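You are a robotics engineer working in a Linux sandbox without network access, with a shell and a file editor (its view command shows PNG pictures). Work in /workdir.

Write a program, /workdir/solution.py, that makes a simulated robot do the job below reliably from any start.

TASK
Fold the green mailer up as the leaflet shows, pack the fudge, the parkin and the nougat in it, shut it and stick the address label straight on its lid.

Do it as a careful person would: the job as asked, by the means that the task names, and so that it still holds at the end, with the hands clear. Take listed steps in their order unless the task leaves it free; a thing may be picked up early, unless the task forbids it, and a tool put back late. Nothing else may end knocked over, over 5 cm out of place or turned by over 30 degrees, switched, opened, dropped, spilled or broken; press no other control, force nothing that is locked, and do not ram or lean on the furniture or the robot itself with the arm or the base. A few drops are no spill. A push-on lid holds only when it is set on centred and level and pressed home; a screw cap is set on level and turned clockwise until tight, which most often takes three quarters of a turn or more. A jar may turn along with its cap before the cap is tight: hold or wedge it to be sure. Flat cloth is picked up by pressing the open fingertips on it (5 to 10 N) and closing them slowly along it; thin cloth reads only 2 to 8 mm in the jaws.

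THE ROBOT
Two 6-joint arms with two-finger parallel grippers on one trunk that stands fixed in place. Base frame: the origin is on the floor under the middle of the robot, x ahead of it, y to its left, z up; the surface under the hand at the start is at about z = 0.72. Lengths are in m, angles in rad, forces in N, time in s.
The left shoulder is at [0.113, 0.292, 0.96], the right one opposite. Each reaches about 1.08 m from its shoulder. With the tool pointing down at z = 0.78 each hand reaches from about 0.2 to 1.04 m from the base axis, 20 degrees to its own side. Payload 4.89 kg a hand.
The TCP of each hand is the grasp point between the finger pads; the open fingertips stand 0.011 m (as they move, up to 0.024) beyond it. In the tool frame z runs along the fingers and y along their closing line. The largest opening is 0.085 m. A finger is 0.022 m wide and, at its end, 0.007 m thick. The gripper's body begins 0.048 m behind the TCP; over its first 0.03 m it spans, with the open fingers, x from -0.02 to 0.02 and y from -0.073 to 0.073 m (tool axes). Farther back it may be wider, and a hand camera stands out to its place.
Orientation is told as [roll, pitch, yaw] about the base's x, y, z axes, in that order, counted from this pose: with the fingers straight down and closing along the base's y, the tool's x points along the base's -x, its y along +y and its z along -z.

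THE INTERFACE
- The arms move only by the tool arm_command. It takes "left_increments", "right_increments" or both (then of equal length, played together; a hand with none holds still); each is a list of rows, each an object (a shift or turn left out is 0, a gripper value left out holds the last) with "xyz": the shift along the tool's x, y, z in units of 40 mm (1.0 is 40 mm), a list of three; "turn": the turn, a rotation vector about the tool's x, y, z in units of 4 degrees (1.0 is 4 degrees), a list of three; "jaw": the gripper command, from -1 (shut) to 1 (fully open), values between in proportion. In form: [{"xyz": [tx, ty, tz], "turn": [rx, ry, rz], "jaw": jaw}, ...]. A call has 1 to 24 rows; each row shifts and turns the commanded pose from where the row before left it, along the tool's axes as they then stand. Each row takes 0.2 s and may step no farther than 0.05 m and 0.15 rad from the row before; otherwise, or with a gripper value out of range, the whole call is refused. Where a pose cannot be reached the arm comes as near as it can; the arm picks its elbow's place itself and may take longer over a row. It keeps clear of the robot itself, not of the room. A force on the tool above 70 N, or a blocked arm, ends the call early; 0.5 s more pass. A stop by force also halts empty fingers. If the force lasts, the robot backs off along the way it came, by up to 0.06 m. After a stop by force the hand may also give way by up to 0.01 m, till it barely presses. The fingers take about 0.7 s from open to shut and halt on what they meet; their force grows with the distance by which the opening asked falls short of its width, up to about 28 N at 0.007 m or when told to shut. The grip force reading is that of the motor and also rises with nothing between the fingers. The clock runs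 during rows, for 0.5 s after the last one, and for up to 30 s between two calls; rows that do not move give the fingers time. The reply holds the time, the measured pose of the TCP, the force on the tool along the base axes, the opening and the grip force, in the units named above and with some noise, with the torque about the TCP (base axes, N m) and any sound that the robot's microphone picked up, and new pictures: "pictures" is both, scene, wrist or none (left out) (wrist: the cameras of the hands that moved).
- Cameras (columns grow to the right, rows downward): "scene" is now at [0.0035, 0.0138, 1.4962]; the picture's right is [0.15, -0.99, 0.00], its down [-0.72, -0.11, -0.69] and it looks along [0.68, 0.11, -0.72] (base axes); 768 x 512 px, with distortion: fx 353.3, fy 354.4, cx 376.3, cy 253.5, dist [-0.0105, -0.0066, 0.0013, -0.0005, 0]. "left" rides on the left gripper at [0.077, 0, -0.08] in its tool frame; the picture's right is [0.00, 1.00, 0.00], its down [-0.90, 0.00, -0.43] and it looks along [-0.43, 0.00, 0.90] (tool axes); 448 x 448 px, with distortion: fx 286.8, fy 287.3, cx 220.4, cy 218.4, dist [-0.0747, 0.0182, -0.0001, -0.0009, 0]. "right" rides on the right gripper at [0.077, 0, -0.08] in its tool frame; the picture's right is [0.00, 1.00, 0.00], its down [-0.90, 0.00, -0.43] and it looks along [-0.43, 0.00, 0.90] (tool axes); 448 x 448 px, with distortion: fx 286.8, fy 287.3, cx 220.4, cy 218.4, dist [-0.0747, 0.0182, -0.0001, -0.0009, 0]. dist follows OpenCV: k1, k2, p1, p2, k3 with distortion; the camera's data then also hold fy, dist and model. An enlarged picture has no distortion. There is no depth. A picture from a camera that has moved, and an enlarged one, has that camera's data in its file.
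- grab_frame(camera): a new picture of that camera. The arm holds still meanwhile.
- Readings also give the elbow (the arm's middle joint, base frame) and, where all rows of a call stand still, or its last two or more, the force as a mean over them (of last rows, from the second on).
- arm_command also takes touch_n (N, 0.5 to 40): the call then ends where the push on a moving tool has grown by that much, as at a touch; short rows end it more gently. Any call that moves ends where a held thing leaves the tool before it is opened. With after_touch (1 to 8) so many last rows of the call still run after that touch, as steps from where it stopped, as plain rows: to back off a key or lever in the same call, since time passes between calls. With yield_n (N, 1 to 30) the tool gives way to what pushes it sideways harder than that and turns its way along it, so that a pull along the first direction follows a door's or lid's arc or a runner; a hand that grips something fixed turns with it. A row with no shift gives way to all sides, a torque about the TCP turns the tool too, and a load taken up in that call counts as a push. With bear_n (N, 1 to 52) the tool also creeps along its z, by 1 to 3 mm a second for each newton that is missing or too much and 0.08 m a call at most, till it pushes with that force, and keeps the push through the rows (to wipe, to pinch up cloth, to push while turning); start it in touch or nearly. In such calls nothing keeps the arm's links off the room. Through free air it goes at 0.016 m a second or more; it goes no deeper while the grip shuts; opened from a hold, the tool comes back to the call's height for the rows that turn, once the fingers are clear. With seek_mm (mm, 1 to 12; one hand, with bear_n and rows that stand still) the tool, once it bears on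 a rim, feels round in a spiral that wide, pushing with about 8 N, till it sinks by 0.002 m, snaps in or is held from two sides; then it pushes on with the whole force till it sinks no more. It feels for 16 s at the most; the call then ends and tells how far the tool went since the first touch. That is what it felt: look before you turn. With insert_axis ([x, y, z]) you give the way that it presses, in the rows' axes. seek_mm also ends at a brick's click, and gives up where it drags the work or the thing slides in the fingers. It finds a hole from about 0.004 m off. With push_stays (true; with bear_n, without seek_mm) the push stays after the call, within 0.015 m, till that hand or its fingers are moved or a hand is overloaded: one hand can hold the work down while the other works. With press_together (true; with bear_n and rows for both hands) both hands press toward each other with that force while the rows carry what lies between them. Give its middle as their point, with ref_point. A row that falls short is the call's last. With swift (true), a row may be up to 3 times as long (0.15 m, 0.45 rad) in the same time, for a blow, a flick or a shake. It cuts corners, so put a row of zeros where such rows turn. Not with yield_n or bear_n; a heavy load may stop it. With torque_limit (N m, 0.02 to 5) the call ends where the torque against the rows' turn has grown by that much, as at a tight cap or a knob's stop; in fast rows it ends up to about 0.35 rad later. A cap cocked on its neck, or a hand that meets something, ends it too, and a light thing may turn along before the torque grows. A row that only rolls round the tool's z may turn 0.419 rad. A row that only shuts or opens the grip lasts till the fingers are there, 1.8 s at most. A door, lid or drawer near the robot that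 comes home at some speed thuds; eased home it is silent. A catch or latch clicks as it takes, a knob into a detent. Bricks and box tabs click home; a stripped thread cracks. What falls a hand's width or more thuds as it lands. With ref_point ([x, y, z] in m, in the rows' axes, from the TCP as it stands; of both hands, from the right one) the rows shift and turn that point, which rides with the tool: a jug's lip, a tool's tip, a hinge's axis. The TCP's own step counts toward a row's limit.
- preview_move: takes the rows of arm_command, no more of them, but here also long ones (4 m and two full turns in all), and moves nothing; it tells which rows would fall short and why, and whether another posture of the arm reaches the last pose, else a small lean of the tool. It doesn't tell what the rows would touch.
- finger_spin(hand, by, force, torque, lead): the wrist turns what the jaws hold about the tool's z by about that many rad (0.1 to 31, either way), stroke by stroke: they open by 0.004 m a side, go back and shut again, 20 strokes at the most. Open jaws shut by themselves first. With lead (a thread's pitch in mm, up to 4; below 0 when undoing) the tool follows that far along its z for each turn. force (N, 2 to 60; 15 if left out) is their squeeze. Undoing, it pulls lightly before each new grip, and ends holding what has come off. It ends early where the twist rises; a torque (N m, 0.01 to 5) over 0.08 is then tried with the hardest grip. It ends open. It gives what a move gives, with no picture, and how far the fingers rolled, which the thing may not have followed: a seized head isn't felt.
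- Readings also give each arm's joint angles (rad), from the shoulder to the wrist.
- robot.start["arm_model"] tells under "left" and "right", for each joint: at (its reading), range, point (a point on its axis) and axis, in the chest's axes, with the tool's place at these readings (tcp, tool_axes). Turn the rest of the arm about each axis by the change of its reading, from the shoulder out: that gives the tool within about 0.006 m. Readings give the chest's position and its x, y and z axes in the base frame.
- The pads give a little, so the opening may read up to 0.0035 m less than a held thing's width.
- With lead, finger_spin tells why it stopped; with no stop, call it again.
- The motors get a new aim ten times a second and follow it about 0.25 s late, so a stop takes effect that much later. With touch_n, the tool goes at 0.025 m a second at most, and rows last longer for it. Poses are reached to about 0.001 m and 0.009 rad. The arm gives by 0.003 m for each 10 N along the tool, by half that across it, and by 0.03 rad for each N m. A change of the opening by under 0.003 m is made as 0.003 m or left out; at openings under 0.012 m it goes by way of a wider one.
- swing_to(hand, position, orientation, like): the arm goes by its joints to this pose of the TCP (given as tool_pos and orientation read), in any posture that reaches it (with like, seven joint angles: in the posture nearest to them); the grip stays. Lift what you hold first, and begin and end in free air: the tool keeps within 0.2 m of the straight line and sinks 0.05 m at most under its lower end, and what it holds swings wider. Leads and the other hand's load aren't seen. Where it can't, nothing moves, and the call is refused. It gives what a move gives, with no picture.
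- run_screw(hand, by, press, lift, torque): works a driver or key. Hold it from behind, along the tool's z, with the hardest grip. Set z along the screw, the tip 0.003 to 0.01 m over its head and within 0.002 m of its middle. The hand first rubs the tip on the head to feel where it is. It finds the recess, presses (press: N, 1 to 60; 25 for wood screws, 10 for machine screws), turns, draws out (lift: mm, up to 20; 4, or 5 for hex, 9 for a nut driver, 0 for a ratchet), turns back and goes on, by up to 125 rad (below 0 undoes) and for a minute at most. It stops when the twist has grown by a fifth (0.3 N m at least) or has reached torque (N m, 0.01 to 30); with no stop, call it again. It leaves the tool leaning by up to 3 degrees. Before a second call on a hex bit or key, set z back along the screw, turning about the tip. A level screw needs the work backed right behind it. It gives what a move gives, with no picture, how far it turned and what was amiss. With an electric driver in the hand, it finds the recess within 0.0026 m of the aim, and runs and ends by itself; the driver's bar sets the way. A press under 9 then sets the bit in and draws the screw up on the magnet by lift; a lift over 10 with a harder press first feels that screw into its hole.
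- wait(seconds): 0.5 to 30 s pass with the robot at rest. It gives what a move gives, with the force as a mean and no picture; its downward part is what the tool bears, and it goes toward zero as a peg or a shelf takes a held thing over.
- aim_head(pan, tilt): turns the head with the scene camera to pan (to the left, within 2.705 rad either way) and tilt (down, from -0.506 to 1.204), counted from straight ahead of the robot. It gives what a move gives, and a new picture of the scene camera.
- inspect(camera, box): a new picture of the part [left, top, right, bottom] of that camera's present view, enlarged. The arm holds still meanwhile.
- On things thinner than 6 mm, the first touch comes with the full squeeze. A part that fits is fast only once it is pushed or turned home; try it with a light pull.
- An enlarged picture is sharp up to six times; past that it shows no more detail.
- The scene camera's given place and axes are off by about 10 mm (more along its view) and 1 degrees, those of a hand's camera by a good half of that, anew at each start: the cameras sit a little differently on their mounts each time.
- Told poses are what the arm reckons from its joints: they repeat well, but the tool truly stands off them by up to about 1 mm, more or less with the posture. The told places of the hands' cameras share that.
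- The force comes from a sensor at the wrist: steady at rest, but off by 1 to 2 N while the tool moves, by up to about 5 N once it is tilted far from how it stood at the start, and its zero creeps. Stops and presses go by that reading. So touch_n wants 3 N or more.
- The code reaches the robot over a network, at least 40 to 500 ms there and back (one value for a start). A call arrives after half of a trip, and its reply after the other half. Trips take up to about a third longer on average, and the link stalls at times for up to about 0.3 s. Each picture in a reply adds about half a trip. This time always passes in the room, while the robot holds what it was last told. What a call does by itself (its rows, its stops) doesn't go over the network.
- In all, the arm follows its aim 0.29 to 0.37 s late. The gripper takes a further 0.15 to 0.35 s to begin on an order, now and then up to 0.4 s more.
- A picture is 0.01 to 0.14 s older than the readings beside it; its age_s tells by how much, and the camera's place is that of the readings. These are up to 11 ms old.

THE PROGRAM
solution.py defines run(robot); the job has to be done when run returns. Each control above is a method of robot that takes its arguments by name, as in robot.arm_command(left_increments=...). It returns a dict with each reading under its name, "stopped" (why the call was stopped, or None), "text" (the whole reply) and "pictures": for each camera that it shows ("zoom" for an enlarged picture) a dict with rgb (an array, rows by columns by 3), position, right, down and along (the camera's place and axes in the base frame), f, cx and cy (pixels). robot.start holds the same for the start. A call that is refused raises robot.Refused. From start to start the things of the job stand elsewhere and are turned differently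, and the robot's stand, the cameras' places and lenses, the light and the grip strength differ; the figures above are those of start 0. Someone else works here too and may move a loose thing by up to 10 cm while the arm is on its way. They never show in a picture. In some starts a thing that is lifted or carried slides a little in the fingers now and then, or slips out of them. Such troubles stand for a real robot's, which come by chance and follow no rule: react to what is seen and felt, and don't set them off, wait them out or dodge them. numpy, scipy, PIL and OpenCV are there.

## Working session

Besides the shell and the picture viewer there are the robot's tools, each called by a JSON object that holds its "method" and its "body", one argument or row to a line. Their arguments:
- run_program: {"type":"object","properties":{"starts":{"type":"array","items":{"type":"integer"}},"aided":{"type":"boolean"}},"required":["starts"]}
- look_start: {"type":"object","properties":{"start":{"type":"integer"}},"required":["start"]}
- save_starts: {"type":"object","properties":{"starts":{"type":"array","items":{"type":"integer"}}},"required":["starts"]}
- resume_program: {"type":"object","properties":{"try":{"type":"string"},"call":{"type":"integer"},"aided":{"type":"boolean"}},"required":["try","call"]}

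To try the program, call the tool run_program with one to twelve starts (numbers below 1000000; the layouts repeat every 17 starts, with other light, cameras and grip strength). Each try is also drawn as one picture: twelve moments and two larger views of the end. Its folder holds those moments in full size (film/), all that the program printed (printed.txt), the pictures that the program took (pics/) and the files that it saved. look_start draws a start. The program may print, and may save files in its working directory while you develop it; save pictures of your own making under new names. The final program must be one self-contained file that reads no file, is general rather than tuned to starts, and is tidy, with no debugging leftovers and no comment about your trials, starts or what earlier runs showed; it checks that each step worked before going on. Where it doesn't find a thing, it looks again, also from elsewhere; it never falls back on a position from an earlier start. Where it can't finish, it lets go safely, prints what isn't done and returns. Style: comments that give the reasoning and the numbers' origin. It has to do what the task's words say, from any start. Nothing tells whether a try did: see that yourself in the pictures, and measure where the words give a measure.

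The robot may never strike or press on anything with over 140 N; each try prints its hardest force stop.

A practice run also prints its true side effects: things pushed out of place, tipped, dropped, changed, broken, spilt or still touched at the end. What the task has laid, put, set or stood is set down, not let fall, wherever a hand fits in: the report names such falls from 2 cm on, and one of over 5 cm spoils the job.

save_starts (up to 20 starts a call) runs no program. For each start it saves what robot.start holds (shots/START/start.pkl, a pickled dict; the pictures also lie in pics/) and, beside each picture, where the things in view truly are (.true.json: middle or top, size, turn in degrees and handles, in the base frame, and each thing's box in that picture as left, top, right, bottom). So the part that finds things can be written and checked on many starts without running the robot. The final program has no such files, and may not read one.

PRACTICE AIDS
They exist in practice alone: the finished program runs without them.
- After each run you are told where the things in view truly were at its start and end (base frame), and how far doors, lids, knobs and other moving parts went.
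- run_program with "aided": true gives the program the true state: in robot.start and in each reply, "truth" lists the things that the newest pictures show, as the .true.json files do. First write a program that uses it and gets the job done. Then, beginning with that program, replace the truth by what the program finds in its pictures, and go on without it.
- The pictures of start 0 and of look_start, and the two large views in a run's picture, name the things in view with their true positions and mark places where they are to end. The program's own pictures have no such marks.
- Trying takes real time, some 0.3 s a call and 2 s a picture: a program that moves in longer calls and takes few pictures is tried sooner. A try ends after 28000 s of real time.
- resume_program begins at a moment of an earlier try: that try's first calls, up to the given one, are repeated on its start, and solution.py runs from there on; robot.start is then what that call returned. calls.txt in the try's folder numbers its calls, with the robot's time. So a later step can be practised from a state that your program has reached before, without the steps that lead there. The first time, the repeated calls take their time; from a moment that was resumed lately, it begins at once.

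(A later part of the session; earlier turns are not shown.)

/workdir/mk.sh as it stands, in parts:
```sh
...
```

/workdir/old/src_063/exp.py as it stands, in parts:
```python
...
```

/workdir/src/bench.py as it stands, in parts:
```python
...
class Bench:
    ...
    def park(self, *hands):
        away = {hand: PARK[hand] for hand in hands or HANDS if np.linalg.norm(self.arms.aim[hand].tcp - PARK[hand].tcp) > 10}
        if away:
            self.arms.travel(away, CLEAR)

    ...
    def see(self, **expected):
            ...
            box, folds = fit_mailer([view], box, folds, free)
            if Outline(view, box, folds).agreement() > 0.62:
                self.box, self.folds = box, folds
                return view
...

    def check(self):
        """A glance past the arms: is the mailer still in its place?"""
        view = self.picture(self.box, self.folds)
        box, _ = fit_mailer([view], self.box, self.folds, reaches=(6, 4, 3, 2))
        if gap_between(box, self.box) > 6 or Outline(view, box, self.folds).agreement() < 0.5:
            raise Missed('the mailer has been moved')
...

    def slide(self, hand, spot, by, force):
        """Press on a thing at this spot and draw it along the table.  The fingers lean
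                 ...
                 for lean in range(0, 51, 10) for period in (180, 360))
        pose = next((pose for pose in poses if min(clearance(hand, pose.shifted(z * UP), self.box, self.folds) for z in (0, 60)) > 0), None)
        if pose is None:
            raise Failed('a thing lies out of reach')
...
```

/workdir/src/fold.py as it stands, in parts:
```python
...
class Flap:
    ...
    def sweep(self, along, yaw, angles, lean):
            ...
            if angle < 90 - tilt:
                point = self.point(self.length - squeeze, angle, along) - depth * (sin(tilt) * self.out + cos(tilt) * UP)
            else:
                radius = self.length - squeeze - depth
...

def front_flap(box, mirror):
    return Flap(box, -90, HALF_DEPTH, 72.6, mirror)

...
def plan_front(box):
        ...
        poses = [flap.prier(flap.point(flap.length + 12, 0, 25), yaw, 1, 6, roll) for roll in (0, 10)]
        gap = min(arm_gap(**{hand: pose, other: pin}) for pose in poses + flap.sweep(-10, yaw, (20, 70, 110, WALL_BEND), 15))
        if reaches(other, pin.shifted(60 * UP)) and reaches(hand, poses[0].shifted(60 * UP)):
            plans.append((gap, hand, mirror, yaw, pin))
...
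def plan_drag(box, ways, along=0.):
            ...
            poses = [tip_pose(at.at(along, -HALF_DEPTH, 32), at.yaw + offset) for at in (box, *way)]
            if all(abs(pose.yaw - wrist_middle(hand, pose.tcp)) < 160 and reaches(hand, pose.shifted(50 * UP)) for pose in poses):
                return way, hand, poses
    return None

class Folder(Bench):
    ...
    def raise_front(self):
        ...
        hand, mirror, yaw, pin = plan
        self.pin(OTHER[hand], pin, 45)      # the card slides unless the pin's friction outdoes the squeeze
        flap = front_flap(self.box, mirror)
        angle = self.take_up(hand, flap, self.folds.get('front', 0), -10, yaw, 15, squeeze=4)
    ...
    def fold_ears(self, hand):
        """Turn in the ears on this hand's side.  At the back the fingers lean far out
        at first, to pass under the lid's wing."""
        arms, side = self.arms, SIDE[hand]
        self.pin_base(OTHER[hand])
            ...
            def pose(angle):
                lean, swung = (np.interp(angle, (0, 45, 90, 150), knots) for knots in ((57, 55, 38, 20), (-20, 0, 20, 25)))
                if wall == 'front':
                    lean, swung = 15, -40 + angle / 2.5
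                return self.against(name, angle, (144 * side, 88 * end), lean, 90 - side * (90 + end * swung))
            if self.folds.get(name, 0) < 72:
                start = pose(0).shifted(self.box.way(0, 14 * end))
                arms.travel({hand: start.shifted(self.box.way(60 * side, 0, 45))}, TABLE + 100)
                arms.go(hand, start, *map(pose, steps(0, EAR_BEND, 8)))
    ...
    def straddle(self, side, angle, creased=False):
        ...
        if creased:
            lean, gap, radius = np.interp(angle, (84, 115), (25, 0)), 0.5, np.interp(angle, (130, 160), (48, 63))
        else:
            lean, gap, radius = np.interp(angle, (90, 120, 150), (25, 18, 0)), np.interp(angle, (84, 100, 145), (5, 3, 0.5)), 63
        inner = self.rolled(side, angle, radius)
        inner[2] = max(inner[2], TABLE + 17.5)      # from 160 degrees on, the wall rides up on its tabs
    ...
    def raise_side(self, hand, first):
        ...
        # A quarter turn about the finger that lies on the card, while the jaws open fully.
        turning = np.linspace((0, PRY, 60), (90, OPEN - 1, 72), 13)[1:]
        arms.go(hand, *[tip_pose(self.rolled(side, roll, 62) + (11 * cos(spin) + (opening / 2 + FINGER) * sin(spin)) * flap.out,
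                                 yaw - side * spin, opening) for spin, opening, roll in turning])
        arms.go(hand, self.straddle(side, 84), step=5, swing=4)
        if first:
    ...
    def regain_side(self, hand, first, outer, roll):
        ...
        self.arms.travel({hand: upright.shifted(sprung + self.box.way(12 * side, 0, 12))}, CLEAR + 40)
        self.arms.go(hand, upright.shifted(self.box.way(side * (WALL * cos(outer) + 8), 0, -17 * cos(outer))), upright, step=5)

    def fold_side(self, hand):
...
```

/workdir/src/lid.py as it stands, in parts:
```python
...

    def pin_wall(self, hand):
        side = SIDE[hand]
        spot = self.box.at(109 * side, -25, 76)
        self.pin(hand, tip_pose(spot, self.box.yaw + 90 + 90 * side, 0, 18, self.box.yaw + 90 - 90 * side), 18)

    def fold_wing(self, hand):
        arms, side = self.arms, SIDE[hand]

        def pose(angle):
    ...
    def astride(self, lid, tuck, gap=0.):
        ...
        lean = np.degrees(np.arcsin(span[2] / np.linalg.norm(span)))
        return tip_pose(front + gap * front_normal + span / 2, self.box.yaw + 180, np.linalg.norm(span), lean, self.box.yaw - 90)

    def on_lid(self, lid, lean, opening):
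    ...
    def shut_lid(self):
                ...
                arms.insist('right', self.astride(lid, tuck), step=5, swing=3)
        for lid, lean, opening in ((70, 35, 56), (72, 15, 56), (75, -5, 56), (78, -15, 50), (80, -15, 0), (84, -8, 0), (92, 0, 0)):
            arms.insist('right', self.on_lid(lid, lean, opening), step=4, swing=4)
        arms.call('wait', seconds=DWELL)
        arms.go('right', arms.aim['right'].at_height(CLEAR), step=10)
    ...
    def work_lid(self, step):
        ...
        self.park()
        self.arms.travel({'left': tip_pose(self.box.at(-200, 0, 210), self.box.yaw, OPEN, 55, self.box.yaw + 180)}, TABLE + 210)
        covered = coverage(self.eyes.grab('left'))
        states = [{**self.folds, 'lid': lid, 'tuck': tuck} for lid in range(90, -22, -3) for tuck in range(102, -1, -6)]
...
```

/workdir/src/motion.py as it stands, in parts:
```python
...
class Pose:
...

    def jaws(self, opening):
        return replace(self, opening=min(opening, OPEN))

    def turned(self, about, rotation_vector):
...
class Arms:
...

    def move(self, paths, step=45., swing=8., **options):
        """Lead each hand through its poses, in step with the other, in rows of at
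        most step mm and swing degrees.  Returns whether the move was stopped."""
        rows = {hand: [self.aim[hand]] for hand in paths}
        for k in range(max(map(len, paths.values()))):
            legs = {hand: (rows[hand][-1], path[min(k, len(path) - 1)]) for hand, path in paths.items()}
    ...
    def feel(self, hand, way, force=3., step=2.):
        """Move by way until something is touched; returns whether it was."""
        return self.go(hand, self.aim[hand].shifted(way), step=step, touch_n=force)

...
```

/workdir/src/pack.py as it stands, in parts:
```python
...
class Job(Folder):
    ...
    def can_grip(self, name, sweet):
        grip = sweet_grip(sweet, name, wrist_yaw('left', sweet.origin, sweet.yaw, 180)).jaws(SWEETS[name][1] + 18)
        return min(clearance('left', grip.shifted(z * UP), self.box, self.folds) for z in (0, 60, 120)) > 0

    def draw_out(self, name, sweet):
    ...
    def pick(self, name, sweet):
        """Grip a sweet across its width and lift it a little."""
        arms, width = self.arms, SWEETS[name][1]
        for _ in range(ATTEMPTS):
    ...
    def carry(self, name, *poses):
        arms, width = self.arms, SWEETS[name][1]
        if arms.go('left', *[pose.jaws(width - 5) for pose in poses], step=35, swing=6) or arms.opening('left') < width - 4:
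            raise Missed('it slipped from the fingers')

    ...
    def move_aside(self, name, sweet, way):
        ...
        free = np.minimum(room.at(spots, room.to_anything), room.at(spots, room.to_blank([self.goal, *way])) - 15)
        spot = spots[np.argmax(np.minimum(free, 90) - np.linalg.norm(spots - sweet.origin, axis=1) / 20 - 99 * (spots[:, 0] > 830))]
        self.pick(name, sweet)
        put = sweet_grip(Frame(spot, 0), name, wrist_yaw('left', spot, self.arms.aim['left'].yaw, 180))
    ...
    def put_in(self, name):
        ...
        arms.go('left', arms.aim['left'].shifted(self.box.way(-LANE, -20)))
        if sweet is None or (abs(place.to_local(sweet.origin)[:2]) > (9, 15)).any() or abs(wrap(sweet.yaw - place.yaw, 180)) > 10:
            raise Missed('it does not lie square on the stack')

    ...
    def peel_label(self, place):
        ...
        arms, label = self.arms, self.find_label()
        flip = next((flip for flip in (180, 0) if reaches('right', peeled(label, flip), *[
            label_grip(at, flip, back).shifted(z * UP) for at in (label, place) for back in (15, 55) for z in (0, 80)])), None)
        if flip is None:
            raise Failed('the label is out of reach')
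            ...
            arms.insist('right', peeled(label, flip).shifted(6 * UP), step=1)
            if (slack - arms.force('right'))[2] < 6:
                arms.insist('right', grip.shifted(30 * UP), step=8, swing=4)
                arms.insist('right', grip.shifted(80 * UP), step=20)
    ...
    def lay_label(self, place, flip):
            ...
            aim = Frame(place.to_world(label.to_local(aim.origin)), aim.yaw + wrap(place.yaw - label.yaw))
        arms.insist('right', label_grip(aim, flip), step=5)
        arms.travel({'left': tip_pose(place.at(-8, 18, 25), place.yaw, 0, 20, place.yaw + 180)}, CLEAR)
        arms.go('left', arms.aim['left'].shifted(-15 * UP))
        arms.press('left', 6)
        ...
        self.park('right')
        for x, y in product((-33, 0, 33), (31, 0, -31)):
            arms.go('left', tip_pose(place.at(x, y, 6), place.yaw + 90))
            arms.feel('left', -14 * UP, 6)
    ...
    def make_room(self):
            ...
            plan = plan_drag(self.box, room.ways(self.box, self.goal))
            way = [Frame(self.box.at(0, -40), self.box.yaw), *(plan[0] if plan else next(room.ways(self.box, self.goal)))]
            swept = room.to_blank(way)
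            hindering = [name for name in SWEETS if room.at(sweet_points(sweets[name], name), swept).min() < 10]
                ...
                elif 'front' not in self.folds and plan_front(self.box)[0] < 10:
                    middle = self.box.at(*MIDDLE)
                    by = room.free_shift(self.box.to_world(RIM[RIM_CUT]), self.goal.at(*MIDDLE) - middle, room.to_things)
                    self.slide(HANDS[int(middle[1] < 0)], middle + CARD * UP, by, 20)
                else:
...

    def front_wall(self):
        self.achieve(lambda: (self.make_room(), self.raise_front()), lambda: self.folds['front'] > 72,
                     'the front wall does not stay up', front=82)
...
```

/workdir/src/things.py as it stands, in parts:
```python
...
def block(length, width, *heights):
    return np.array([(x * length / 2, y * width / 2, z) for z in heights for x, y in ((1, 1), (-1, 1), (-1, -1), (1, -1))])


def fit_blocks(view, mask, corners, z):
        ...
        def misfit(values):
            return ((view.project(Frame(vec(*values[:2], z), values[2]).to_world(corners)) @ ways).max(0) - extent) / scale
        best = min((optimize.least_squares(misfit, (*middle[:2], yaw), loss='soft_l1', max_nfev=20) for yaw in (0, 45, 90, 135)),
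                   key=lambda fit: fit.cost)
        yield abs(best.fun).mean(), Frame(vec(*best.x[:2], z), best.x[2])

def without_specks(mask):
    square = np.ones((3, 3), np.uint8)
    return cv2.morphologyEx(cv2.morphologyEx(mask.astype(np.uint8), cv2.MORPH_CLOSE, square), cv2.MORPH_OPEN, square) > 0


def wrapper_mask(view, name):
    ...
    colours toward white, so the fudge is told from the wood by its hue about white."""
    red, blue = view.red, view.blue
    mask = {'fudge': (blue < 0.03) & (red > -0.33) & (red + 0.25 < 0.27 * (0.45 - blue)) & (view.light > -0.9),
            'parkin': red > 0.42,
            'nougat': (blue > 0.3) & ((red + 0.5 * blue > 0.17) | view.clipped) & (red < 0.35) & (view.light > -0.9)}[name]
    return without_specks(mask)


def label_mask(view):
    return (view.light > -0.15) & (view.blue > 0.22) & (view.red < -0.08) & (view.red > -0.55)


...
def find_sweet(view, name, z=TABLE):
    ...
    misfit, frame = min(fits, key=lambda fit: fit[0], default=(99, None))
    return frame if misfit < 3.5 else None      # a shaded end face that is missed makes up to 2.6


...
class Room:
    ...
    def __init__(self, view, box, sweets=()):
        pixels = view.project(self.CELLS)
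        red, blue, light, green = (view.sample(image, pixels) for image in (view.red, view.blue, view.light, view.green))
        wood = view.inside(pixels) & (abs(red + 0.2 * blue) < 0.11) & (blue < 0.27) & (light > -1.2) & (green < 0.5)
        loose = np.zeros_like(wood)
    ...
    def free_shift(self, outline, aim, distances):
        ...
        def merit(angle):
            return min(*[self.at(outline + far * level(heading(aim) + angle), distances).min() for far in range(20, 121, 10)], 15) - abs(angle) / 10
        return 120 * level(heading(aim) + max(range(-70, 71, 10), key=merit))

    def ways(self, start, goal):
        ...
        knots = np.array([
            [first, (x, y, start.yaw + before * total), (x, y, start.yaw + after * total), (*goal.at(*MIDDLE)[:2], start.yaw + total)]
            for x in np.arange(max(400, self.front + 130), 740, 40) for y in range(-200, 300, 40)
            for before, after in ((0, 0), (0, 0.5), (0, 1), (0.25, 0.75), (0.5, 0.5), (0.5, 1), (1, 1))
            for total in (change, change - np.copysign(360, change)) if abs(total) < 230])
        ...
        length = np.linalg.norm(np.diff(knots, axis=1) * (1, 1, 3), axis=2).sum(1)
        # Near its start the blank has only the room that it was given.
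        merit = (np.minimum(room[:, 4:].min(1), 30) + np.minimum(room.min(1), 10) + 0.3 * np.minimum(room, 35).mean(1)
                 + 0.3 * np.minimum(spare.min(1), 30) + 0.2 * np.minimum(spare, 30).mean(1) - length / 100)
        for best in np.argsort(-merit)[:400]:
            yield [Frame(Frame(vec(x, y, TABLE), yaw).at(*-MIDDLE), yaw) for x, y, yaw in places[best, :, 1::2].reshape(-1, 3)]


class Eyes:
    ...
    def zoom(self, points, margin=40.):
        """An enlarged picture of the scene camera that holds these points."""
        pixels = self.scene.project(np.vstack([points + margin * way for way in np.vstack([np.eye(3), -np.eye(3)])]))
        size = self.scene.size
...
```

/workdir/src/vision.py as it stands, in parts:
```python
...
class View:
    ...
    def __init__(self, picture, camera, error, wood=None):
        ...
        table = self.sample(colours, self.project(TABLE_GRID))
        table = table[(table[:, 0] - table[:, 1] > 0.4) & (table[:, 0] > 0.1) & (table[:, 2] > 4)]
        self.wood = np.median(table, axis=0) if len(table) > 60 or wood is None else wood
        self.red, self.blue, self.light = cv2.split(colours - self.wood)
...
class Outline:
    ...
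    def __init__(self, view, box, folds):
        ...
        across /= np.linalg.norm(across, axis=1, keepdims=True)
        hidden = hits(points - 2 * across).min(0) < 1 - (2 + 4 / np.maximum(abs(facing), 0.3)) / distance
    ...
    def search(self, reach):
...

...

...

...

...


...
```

```bash
cd /workdir; cat > tmp/tidy1.py <<'EOF'
import re
def edit(name, pairs):
    p=f'src/{name}.py'; s=open(p).read()
    for a,b in pairs:
        assert s.count(a)==1,(name,a,s.count(a))
        s=s.replace(a,b)
    open(p,'w').write(s)

edit('motion',[
("""    def jaws(self, opening):
        return replace(self, opening=min(opening, OPEN))
""","""    def jaws(self, opening):
        return replace(self, opening=min(opening, OPEN))
"""),
("""    def move(self, paths, step=45., swing=8., **options):
        \"\"\"Lead each hand through its poses, in step with the other, in rows of at
        most step mm and swing degrees.  Returns whether the move was stopped.\"\"\"
""","""    def move(self, paths, step=45., swing=8., **options):
        \"\"\"Lead each hand through its poses, in step with the other, in rows of at most
        step mm and swing degrees (the robot allows 50 and 8.6, and 24 rows to a call).
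        Returns whether the move was stopped.\"\"\"
"""),
("""        \"\"\"Move by way until something is touched; returns whether it was.\"\"\"
""","""        \"\"\"Move by way until something is touched; returns whether it was.  The
        force reads up to 2 N off in motion, so 3 N is the lightest sure touch.\"\"\"
"""),
])

edit('vision',[
("""        self.off = offsets[best + 2] + np.clip(0.25 * (after - before) / np.maximum(2 * peak - before - after, 1e-3), -0.5, 0.5)
""","""        vertex = 0.25 * (after - before) / np.maximum(2 * peak - before - after, 1e-3)     # of a parabola through these
        self.off = offsets[best + 2] + np.clip(vertex, -0.5, 0.5)
"""),
("""    first = np.concatenate([box.origin[:2], [box.yaw], [folds.get(name, 0) for name in free], np.zeros(6 * len(cameras))])
""","""    first = vec(*box.origin[:2], box.yaw, *[folds.get(name, 0) for name in free], *np.zeros(6 * len(cameras)))
"""),
("""        return (Frame(vec(*values[:2], TABLE), values[2]), {**folds, **dict(zip(free, values[3:]))}, {**errors, **found})
""","""        return on_table(values), {**folds, **dict(zip(free, values[3:]))}, {**errors, **found}
"""),
("""def fit_mailer(views""","""def on_table(values):
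    \"\"\"The frame for a fit's first three values: x, y and yaw.\"\"\"
    return Frame(vec(*values[:2], TABLE), values[2])


def fit_mailer(views"""),
("""        tolerance = np.concatenate([np.maximum(0.6, (30 if apart else reach / 3) * outline.scale) for outline in outlines])
""","""        scale = np.concatenate([outline.scale for outline in outlines])
        tolerance = np.maximum(0.6, (30 if apart else reach / 3) * scale)
"""),
("""            step = -np.linalg.solve(weighted @ slopes + np.diag(spread ** -2.), weighted @ now + (values - first) / spread ** 2)
""","""            step = -np.linalg.solve(weighted @ slopes + np.diag(spread ** -2.),
                                    weighted @ now + (values - first) / spread ** 2)
"""),
("""    def frame(values):
        return Frame(vec(*values[:2], TABLE), values[2])

    def cost(values):
        return -covered(frame(values), folds)
    simplex = np.vstack([np.zeros(3), np.diag((25, 25, 6))])
    fits = [optimize.minimize(cost, first, method='Nelder-Mead', options={'initial_simplex': first + simplex, 'xatol': 0.7, 'fatol': 99})
            for first in sorted((vec(*box.origin[:2], box.yaw) for box in guesses), key=cost)[:3]]
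    return frame(min(fits, key=lambda fit: fit.fun).x)
""","""    def cost(values):
        return -covered(on_table(values), folds)
    simplex = np.vstack([np.zeros(3), np.diag((25, 25, 6))])
    fits = [optimize.minimize(cost, first, method='Nelder-Mead',
                              options={'initial_simplex': first + simplex, 'xatol': 0.7, 'fatol': 99})
            for first in sorted((vec(*box.origin[:2], box.yaw) for box in guesses), key=cost)[:3]]
    return on_table(min(fits, key=lambda fit: fit.fun).x)
"""),
("""        table = table[(table[:, 0] - table[:, 1] > 0.4) & (table[:, 0] > 0.1) & (table[:, 2] > 4)]
""","""        table = table[(table[:, 0] - table[:, 1] > 0.4) & (table[:, 0] > 0.1) & (table[:, 2] > 4)]     # warm and lit
"""),
("""        hidden = hits(points - 2 * across)""","""        # A point is hidden if another panel lies more than a card or two before it.
        hidden = hits(points - 2 * across)"""),
("""        cut = RIM_CUT * CARD""","""        # It shows if its cut face is 1.5 pixels wide, or if there is no card beside it.
        cut = RIM_CUT * CARD"""),
])

edit('things',[
("""    return np.array([(x * length / 2, y * width / 2, z) for z in heights for x, y in ((1, 1), (-1, 1), (-1, -1), (1, -1))])
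""","""    return np.array(list(product((length / 2, -length / 2), (width / 2, -width / 2), heights)))
"""),
("""            return ((view.project(Frame(vec(*values[:2], z), values[2]).to_world(corners)) @ ways).max(0) - extent) / scale
        best = min((optimize.least_squares(misfit, (*middle[:2], yaw), loss='soft_l1', max_nfev=20) for yaw in (0, 45, 90, 135)),
                   key=lambda fit: fit.cost)
""","""            pixels = view.project(Frame(vec(*values[:2], z), values[2]).to_world(corners))
            return ((pixels @ ways).max(0) - extent) / scale
        best = min((optimize.least_squares(misfit, (*middle[:2], yaw), loss='soft_l1', max_nfev=20)
                    for yaw in (0, 45, 90, 135)), key=lambda fit: fit.cost)
"""),
("""    return cv2.morphologyEx(cv2.morphologyEx(mask.astype(np.uint8), cv2.MORPH_CLOSE, square), cv2.MORPH_OPEN, square) > 0
""","""    closed = cv2.morphologyEx(mask.astype(np.uint8), cv2.MORPH_CLOSE, square)
    return cv2.morphologyEx(closed, cv2.MORPH_OPEN, square) > 0
"""),
("""    red, blue = view.red, view.blue
    mask = {'fudge': (blue < 0.03) & (red > -0.33) & (red + 0.25 < 0.27 * (0.45 - blue)) & (view.light > -0.9),
            'parkin': red > 0.42,
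            'nougat': (blue > 0.3) & ((red + 0.5 * blue > 0.17) | view.clipped) & (red < 0.35) & (view.light > -0.9)}[name]
""","""    red, blue, lit = view.red, view.blue, view.light > -0.9
    mask = {'fudge': lit & (blue < 0.03) & (red > -0.33) & (red + 0.25 < 0.27 * (0.45 - blue)),
            'parkin': red > 0.42,
            'nougat': lit & (blue > 0.3) & (red < 0.35) & ((red + 0.5 * blue > 0.17) | view.clipped)}[name]
"""),
("""def label_mask(view):
""","""def label_mask(view):
    \"\"\"What is about as light as the wood or lighter, and nearer to white in colour.\"\"\"
"""),
("""    return frame if misfit < 3.5 else None      # a shaded end face that is missed makes up to 2.6
""","""    return frame if misfit < 3.5 else None      # that leaves room for an end face that is lost in shadow
"""),
("""        red, blue, light, green = (view.sample(image, pixels) for image in (view.red, view.blue, view.light, view.green))
""","""        red, blue, light, green = (view.sample(plane, pixels) for plane in (view.red, view.blue, view.light, view.green))
""".replace("(view.sample(plane, pixels) for plane in (view.red, view.blue, view.light, view.green))","(view.sample(part, pixels) for part in (view.red, view.blue, view.light, view.green))")),
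("""            return min(*[self.at(outline + far * level(heading(aim) + angle), distances).min() for far in range(20, 121, 10)], 15) - abs(angle) / 10
""","""            swept = outline + np.arange(20, 121, 10)[:, None, None] * level(heading(aim) + angle)
            return min(self.at(swept, distances).min(), 15) - abs(angle) / 10
"""),
("""            [first, (x, y, start.yaw + before * total), (x, y, start.yaw + after * total), (*goal.at(*MIDDLE)[:2], start.yaw + total)]
""","""            [first, (x, y, start.yaw + before * total), (x, y, start.yaw + after * total),
             (*goal.at(*MIDDLE)[:2], start.yaw + total)]
"""),
("""        # Near its start the blank has only the room that it was given.
""","""        # Near its start the blank has only the room that it was given.  More than 30 mm
        # of room gain nothing, and a sweet counts for less, since it can be moved aside.
"""),
("""            yield [Frame(Frame(vec(x, y, TABLE), yaw).at(*-MIDDLE), yaw) for x, y, yaw in places[best, :, 1::2].reshape(-1, 3)]
""","""            middles = map(on_table, places[best, :, 1::2].reshape(-1, 3))
            yield [Frame(middle.at(*-MIDDLE), middle.yaw) for middle in middles]
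"""),
("""        \"\"\"An enlarged picture of the scene camera that holds these points.\"\"\"
""","""        \"\"\"An enlarged picture of the scene camera that holds these points; it gains nothing past six times.\"\"\"
"""),
])

edit('bench',[
("""        away = {hand: PARK[hand] for hand in hands or HANDS if np.linalg.norm(self.arms.aim[hand].tcp - PARK[hand].tcp) > 10}
""","""        away = {hand: PARK[hand] for hand in hands or HANDS
                if np.linalg.norm(self.arms.aim[hand].tcp - PARK[hand].tcp) > 10}
"""),
("""        pose = next((pose for pose in poses if min(clearance(hand, pose.shifted(z * UP), self.box, self.folds) for z in (0, 60)) > 0), None)
""","""        pose = next((pose for pose in poses if self.is_clear(hand, pose, 60)), None)
"""),
("""    def slide(self, hand""","""    def is_clear(self, hand, pose, height):
        \"\"\"Whether the hand can come down to the pose from this height without meeting the mailer.\"\"\"
        return all(clearance(hand, pose.shifted(z * UP), self.box, self.folds) > 0 for z in steps(0, height, 60))

    def slide(self, hand"""),
("""            if Outline(view, box, folds).agreement() > 0.62:
""","""            if Outline(view, box, folds).agreement() > 0.62:    # green on green hides some of the edges
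"""),
("""        if gap_between(box, self.box) > 6 or Outline""","""        if gap_between(box, self.box) > 6 or Outline"""),
("""        \"\"\"A glance past the arms: is the mailer still in its place?\"\"\"
""","""        \"\"\"A glance past the arms: is the mailer still in its place?  The hands' paths
        allow for a few mm, and the arms hide up to half of its outline.\"\"\"
"""),
])

edit('fold',[
("""                point = self.point(self.length - squeeze, angle, along) - depth * (sin(tilt) * self.out + cos(tilt) * UP)
""","""                edge = self.point(self.length - squeeze, angle, along)
                point = edge - depth * (sin(tilt) * self.out + cos(tilt) * UP)
"""),
("""        gap = min(arm_gap(**{hand: pose, other: pin}) for pose in poses + flap.sweep(-10, yaw, (20, 70, 110, WALL_BEND), 15))
""","""        poses += flap.sweep(-10, yaw, (20, 70, 110, WALL_BEND), 15)
        gap = min(arm_gap(**{hand: pose, other: pin}) for pose in poses)
"""),
("""            if all(abs(pose.yaw - wrist_middle(hand, pose.tcp)) < 160 and reaches(hand, pose.shifted(50 * UP)) for pose in poses):
""","""            if all(abs(pose.yaw - wrist_middle(hand, pose.tcp)) < 160 and reaches(hand, pose.shifted(50 * UP))
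                   for pose in poses):
"""),
("""                lean, swung = (np.interp(angle, (0, 45, 90, 150), knots) for knots in ((57, 55, 38, 20), (-20, 0, 20, 25)))
                if wall == 'front':
                    lean, swung = 15, -40 + angle / 2.5
""","""                if wall == 'front':
                    lean, swung = 15, -40 + angle / 2.5
                else:
                    lean = np.interp(angle, (0, 45, 90, 150), (57, 55, 38, 20))
                    swung = np.interp(angle, (0, 45, 90, 150), (-20, 0, 20, 25))
"""),
("""        \"\"\"Turn in the ears on this hand's side.  At the back the fingers lean far out
        at first, to pass under the lid's wing.\"\"\"
""","""        \"\"\"Turn in the ears on this hand's side, pushing 44 mm from their creases.  At the
        back the fingers lean far out at first, to pass under the lid's wing; the leans
        are those at which the gripper's body clears the model's panels.\"\"\"
"""),
("""            lean, gap, radius = np.interp(angle, (84, 115), (25, 0)), 0.5, np.interp(angle, (130, 160), (48, 63))
        else:
            lean, gap, radius = np.interp(angle, (90, 120, 150), (25, 18, 0)), np.interp(angle, (84, 100, 145), (5, 3, 0.5)), 63
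""","""            lean = np.interp(angle, (84, 115), (25, 0))
            gap, radius = 0.5, np.interp(angle, (130, 160), (48, 63))
        else:
            lean = np.interp(angle, (90, 120, 150), (25, 18, 0))
            gap, radius = np.interp(angle, (84, 100, 145), (5, 3, 0.5)), 63     # 9 mm short of the wall's edge
"""),
("""        turning = np.linspace((0, PRY, 60), (90, OPEN - 1, 72), 13)[1:]
        arms.go(hand, *[tip_pose(self.rolled(side, roll, 62) + (11 * cos(spin) + (opening / 2 + FINGER) * sin(spin)) * flap.out,
                                 yaw - side * spin, opening) for spin, opening, roll in turning])
""","""        turning = []
        for spin, opening, roll in np.linspace((0, PRY, 60), (90, OPEN - 1, 72), 13)[1:]:
            behind = 11 * cos(spin) + (opening / 2 + FINGER) * sin(spin)
            turning.append(tip_pose(self.rolled(side, roll, 62) + behind * flap.out, yaw - side * spin, opening))
        arms.go(hand, *turning)
"""),
("""        self.arms.go(hand, upright.shifted(self.box.way(side * (WALL * cos(outer) + 8), 0, -17 * cos(outer))), upright, step=5)
""","""        leaning = upright.shifted(self.box.way(side * (WALL * cos(outer) + 8), 0, -17 * cos(outer)))
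        self.arms.go(hand, leaning, upright, step=5)
"""),
("""def front_flap(box, mirror):
""","""# The lengths run from the crease to the free edge of the wall, the tuck and the inner wall.
def front_flap(box, mirror):
"""),
("""        self.pin(OTHER[hand], pin, 45)      # the card slides unless the pin's friction outdoes the squeeze
""","""        # Lifting this short flap takes a squeeze of 15 N, which the pin has to outdo at a friction of 0.55.
        self.pin(OTHER[hand], pin, 45)
"""),
])

edit('lid',[
("""        return tip_pose(front + gap * front_normal + span / 2, self.box.yaw + 180, np.linalg.norm(span), lean, self.box.yaw - 90)
""","""        middle = front + gap * front_normal + span / 2
        return tip_pose(middle, self.box.yaw + 180, np.linalg.norm(span), lean, self.box.yaw - 90)
"""),
("""        for lid, lean, opening in ((70, 35, 56), (72, 15, 56), (75, -5, 56), (78, -15, 50), (80, -15, 0), (84, -8, 0), (92, 0, 0)):
""","""        for lid, lean, opening in ((70, 35, 56), (72, 15, 56), (75, -5, 56), (78, -15, 50),
                                   (80, -15, 0), (84, -8, 0), (92, 0, 0)):
"""),
("""        self.arms.travel({'left': tip_pose(self.box.at(-200, 0, 210), self.box.yaw, OPEN, 55, self.box.yaw + 180)}, TABLE + 210)
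""","""        beside = tip_pose(self.box.at(-200, 0, 210), self.box.yaw, OPEN, 55, self.box.yaw + 180)
        self.arms.travel({'left': beside}, beside.tip[2])
"""),
("""    def pin_wall(self, hand):
""","""    def pin_wall(self, hand):
        \"\"\"Hold the mailer down by the outer edge of a side wall's top, where the lid passes the fingers.\"\"\"
"""),
("""    def fold_wing(self, hand):
""","""    def fold_wing(self, hand):
        \"\"\"Turn in a wing like a back ear.  It has to rest past square, to go down inside the wall.\"\"\"
"""),
])

edit('pack',[
("""        return min(clearance('left', grip.shifted(z * UP), self.box, self.folds) for z in (0, 60, 120)) > 0
""","""        return self.is_clear('left', grip, 120)
"""),
("""        \"\"\"Grip a sweet across its width and lift it a little.\"\"\"
""","""        \"\"\"Grip a sweet across its width and lift it a little.  The jaws are told 5 mm less
        than that width: firm, but short of their full force, which they reach at 7.\"\"\"
"""),
("""        if arms.go('left', *[pose.jaws(width - 5) for pose in poses], step=35, swing=6) or arms.opening('left') < width - 4:
""","""        stopped = arms.go('left', *[pose.jaws(width - 5) for pose in poses], step=35, swing=6)
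        if stopped or arms.opening('left') < width - 4:
"""),
("""        spot = spots[np.argmax(np.minimum(free, 90) - np.linalg.norm(spots - sweet.origin, axis=1) / 20 - 99 * (spots[:, 0] > 830))]
""","""        # 90 mm are room for the open hand; beyond x = 830 it can no longer rise over the sweet.
        merit = np.minimum(free, 90) - np.linalg.norm(spots - sweet.origin, axis=1) / 20 - 99 * (spots[:, 0] > 830)
        spot = spots[np.argmax(merit)]
"""),
("""        if sweet is None or (abs(place.to_local(sweet.origin)[:2]) > (9, 15)).any() or abs(wrap(sweet.yaw - place.yaw, 180)) > 10:
            raise Missed""","""        if (sweet is None or (abs(place.to_local(sweet.origin)[:2]) > (9, 15)).any()
                or abs(wrap(sweet.yaw - place.yaw, 180)) > 10):
            raise Missed"""),
("""        flip = next((flip for flip in (180, 0) if reaches('right', peeled(label, flip), *[
            label_grip(at, flip, back).shifted(z * UP) for at in (label, place) for back in (15, 55) for z in (0, 80)])), None)
""","""
        def poses(flip):
            grips = product((label, place), (15, 55), (0, 80))
            return [peeled(label, flip), *[label_grip(at, flip, back).shifted(z * UP) for at, back, z in grips]]
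        flip = next((flip for flip in (180, 0) if reaches('right', *poses(flip))), None)
"""),
("""            way = [Frame(self.box.at(0, -40), self.box.yaw), *(plan[0] if plan else next(room.ways(self.box, self.goal)))]
""","""            fingers = Frame(self.box.at(0, -40), self.box.yaw)      # they pry from before the front edge
            way = [fingers, *(plan[0] if plan else next(room.ways(self.box, self.goal)))]
"""),
("""                    middle = self.box.at(*MIDDLE)
                    by = room.free_shift(self.box.to_world(RIM[RIM_CUT]), self.goal.at(*MIDDLE) - middle, room.to_things)
""","""                    middle, rim = self.box.at(*MIDDLE), self.box.to_world(RIM[RIM_CUT])
                    by = room.free_shift(rim, self.goal.at(*MIDDLE) - middle, room.to_things)
"""),
("""            if (slack - arms.force('right'))[2] < 6:
""","""            if (slack - arms.force('right'))[2] < 6:    # if it still stuck, this lift would pull harder
"""),
("""        arms.insist('right', label_grip(aim, flip), step=5)
        arms.travel(""","""        arms.insist('right', label_grip(aim, flip), step=5)
        # The left hand holds it down while the right draws its sticky finger out from under it.
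        arms.travel("""),
("""        for x, y in product((-33, 0, 33), (31, 0, -31)):
""","""        for x, y in product((-33, 0, 33), (31, 0, -31)):    # press each ninth of it on
"""),
("""    def front_wall(self):
""","""    # Each step names the angles at which its creases should rest.  It counts as done
    # within about 12 degrees of them, which the step after it takes up.

    def front_wall(self):
"""),
])
EOF
python3 tmp/tidy1.py; for f in motion model vision things bench fold lid pack main; do awk -v f=$f 'length>120{print f":"NR":"length": "$0}' src/$f.py; done; sh mk.sh; cat src/exp.py; python3 tmp/e6.py
```

```text
LAST=99
fudge pick 18 missed [0 1 0 0 3] worst passed [2.5 1.5 1.3 0.6 0.5]
fudge slid 12 missed [0 0 0 0 1] worst passed [2.2 2.2 1.2 1.4 1.6]
fudge pack 12 missed [1 0 1 0 0] worst passed [1.9 2.2 1.8 2.  1.3]
parkin pick 16 missed [0 0 0 1 2] worst passed [1.4 1.5 1.5 1.4 1.2]
parkin slid 12 missed [0 0 0 0 0] worst passed [0.7 0.7 0.7 0.7 0.8]
parkin pack 12 missed [0 0 0 0 0] worst passed [0.8 1.  0.8 0.7 0.7]
nougat pick 17 missed [0 0 0 0 0] worst passed [1.1 1.1 1.1 1.  0.6]
nougat slid 11 missed [0 0 0 0 0] worst passed [1.1 1.2 1.1 1.1 1. ]
nougat pack 11 missed [0 0 0 0 0] worst passed [1.4 1.3 1.4 1.4 1.3]
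```

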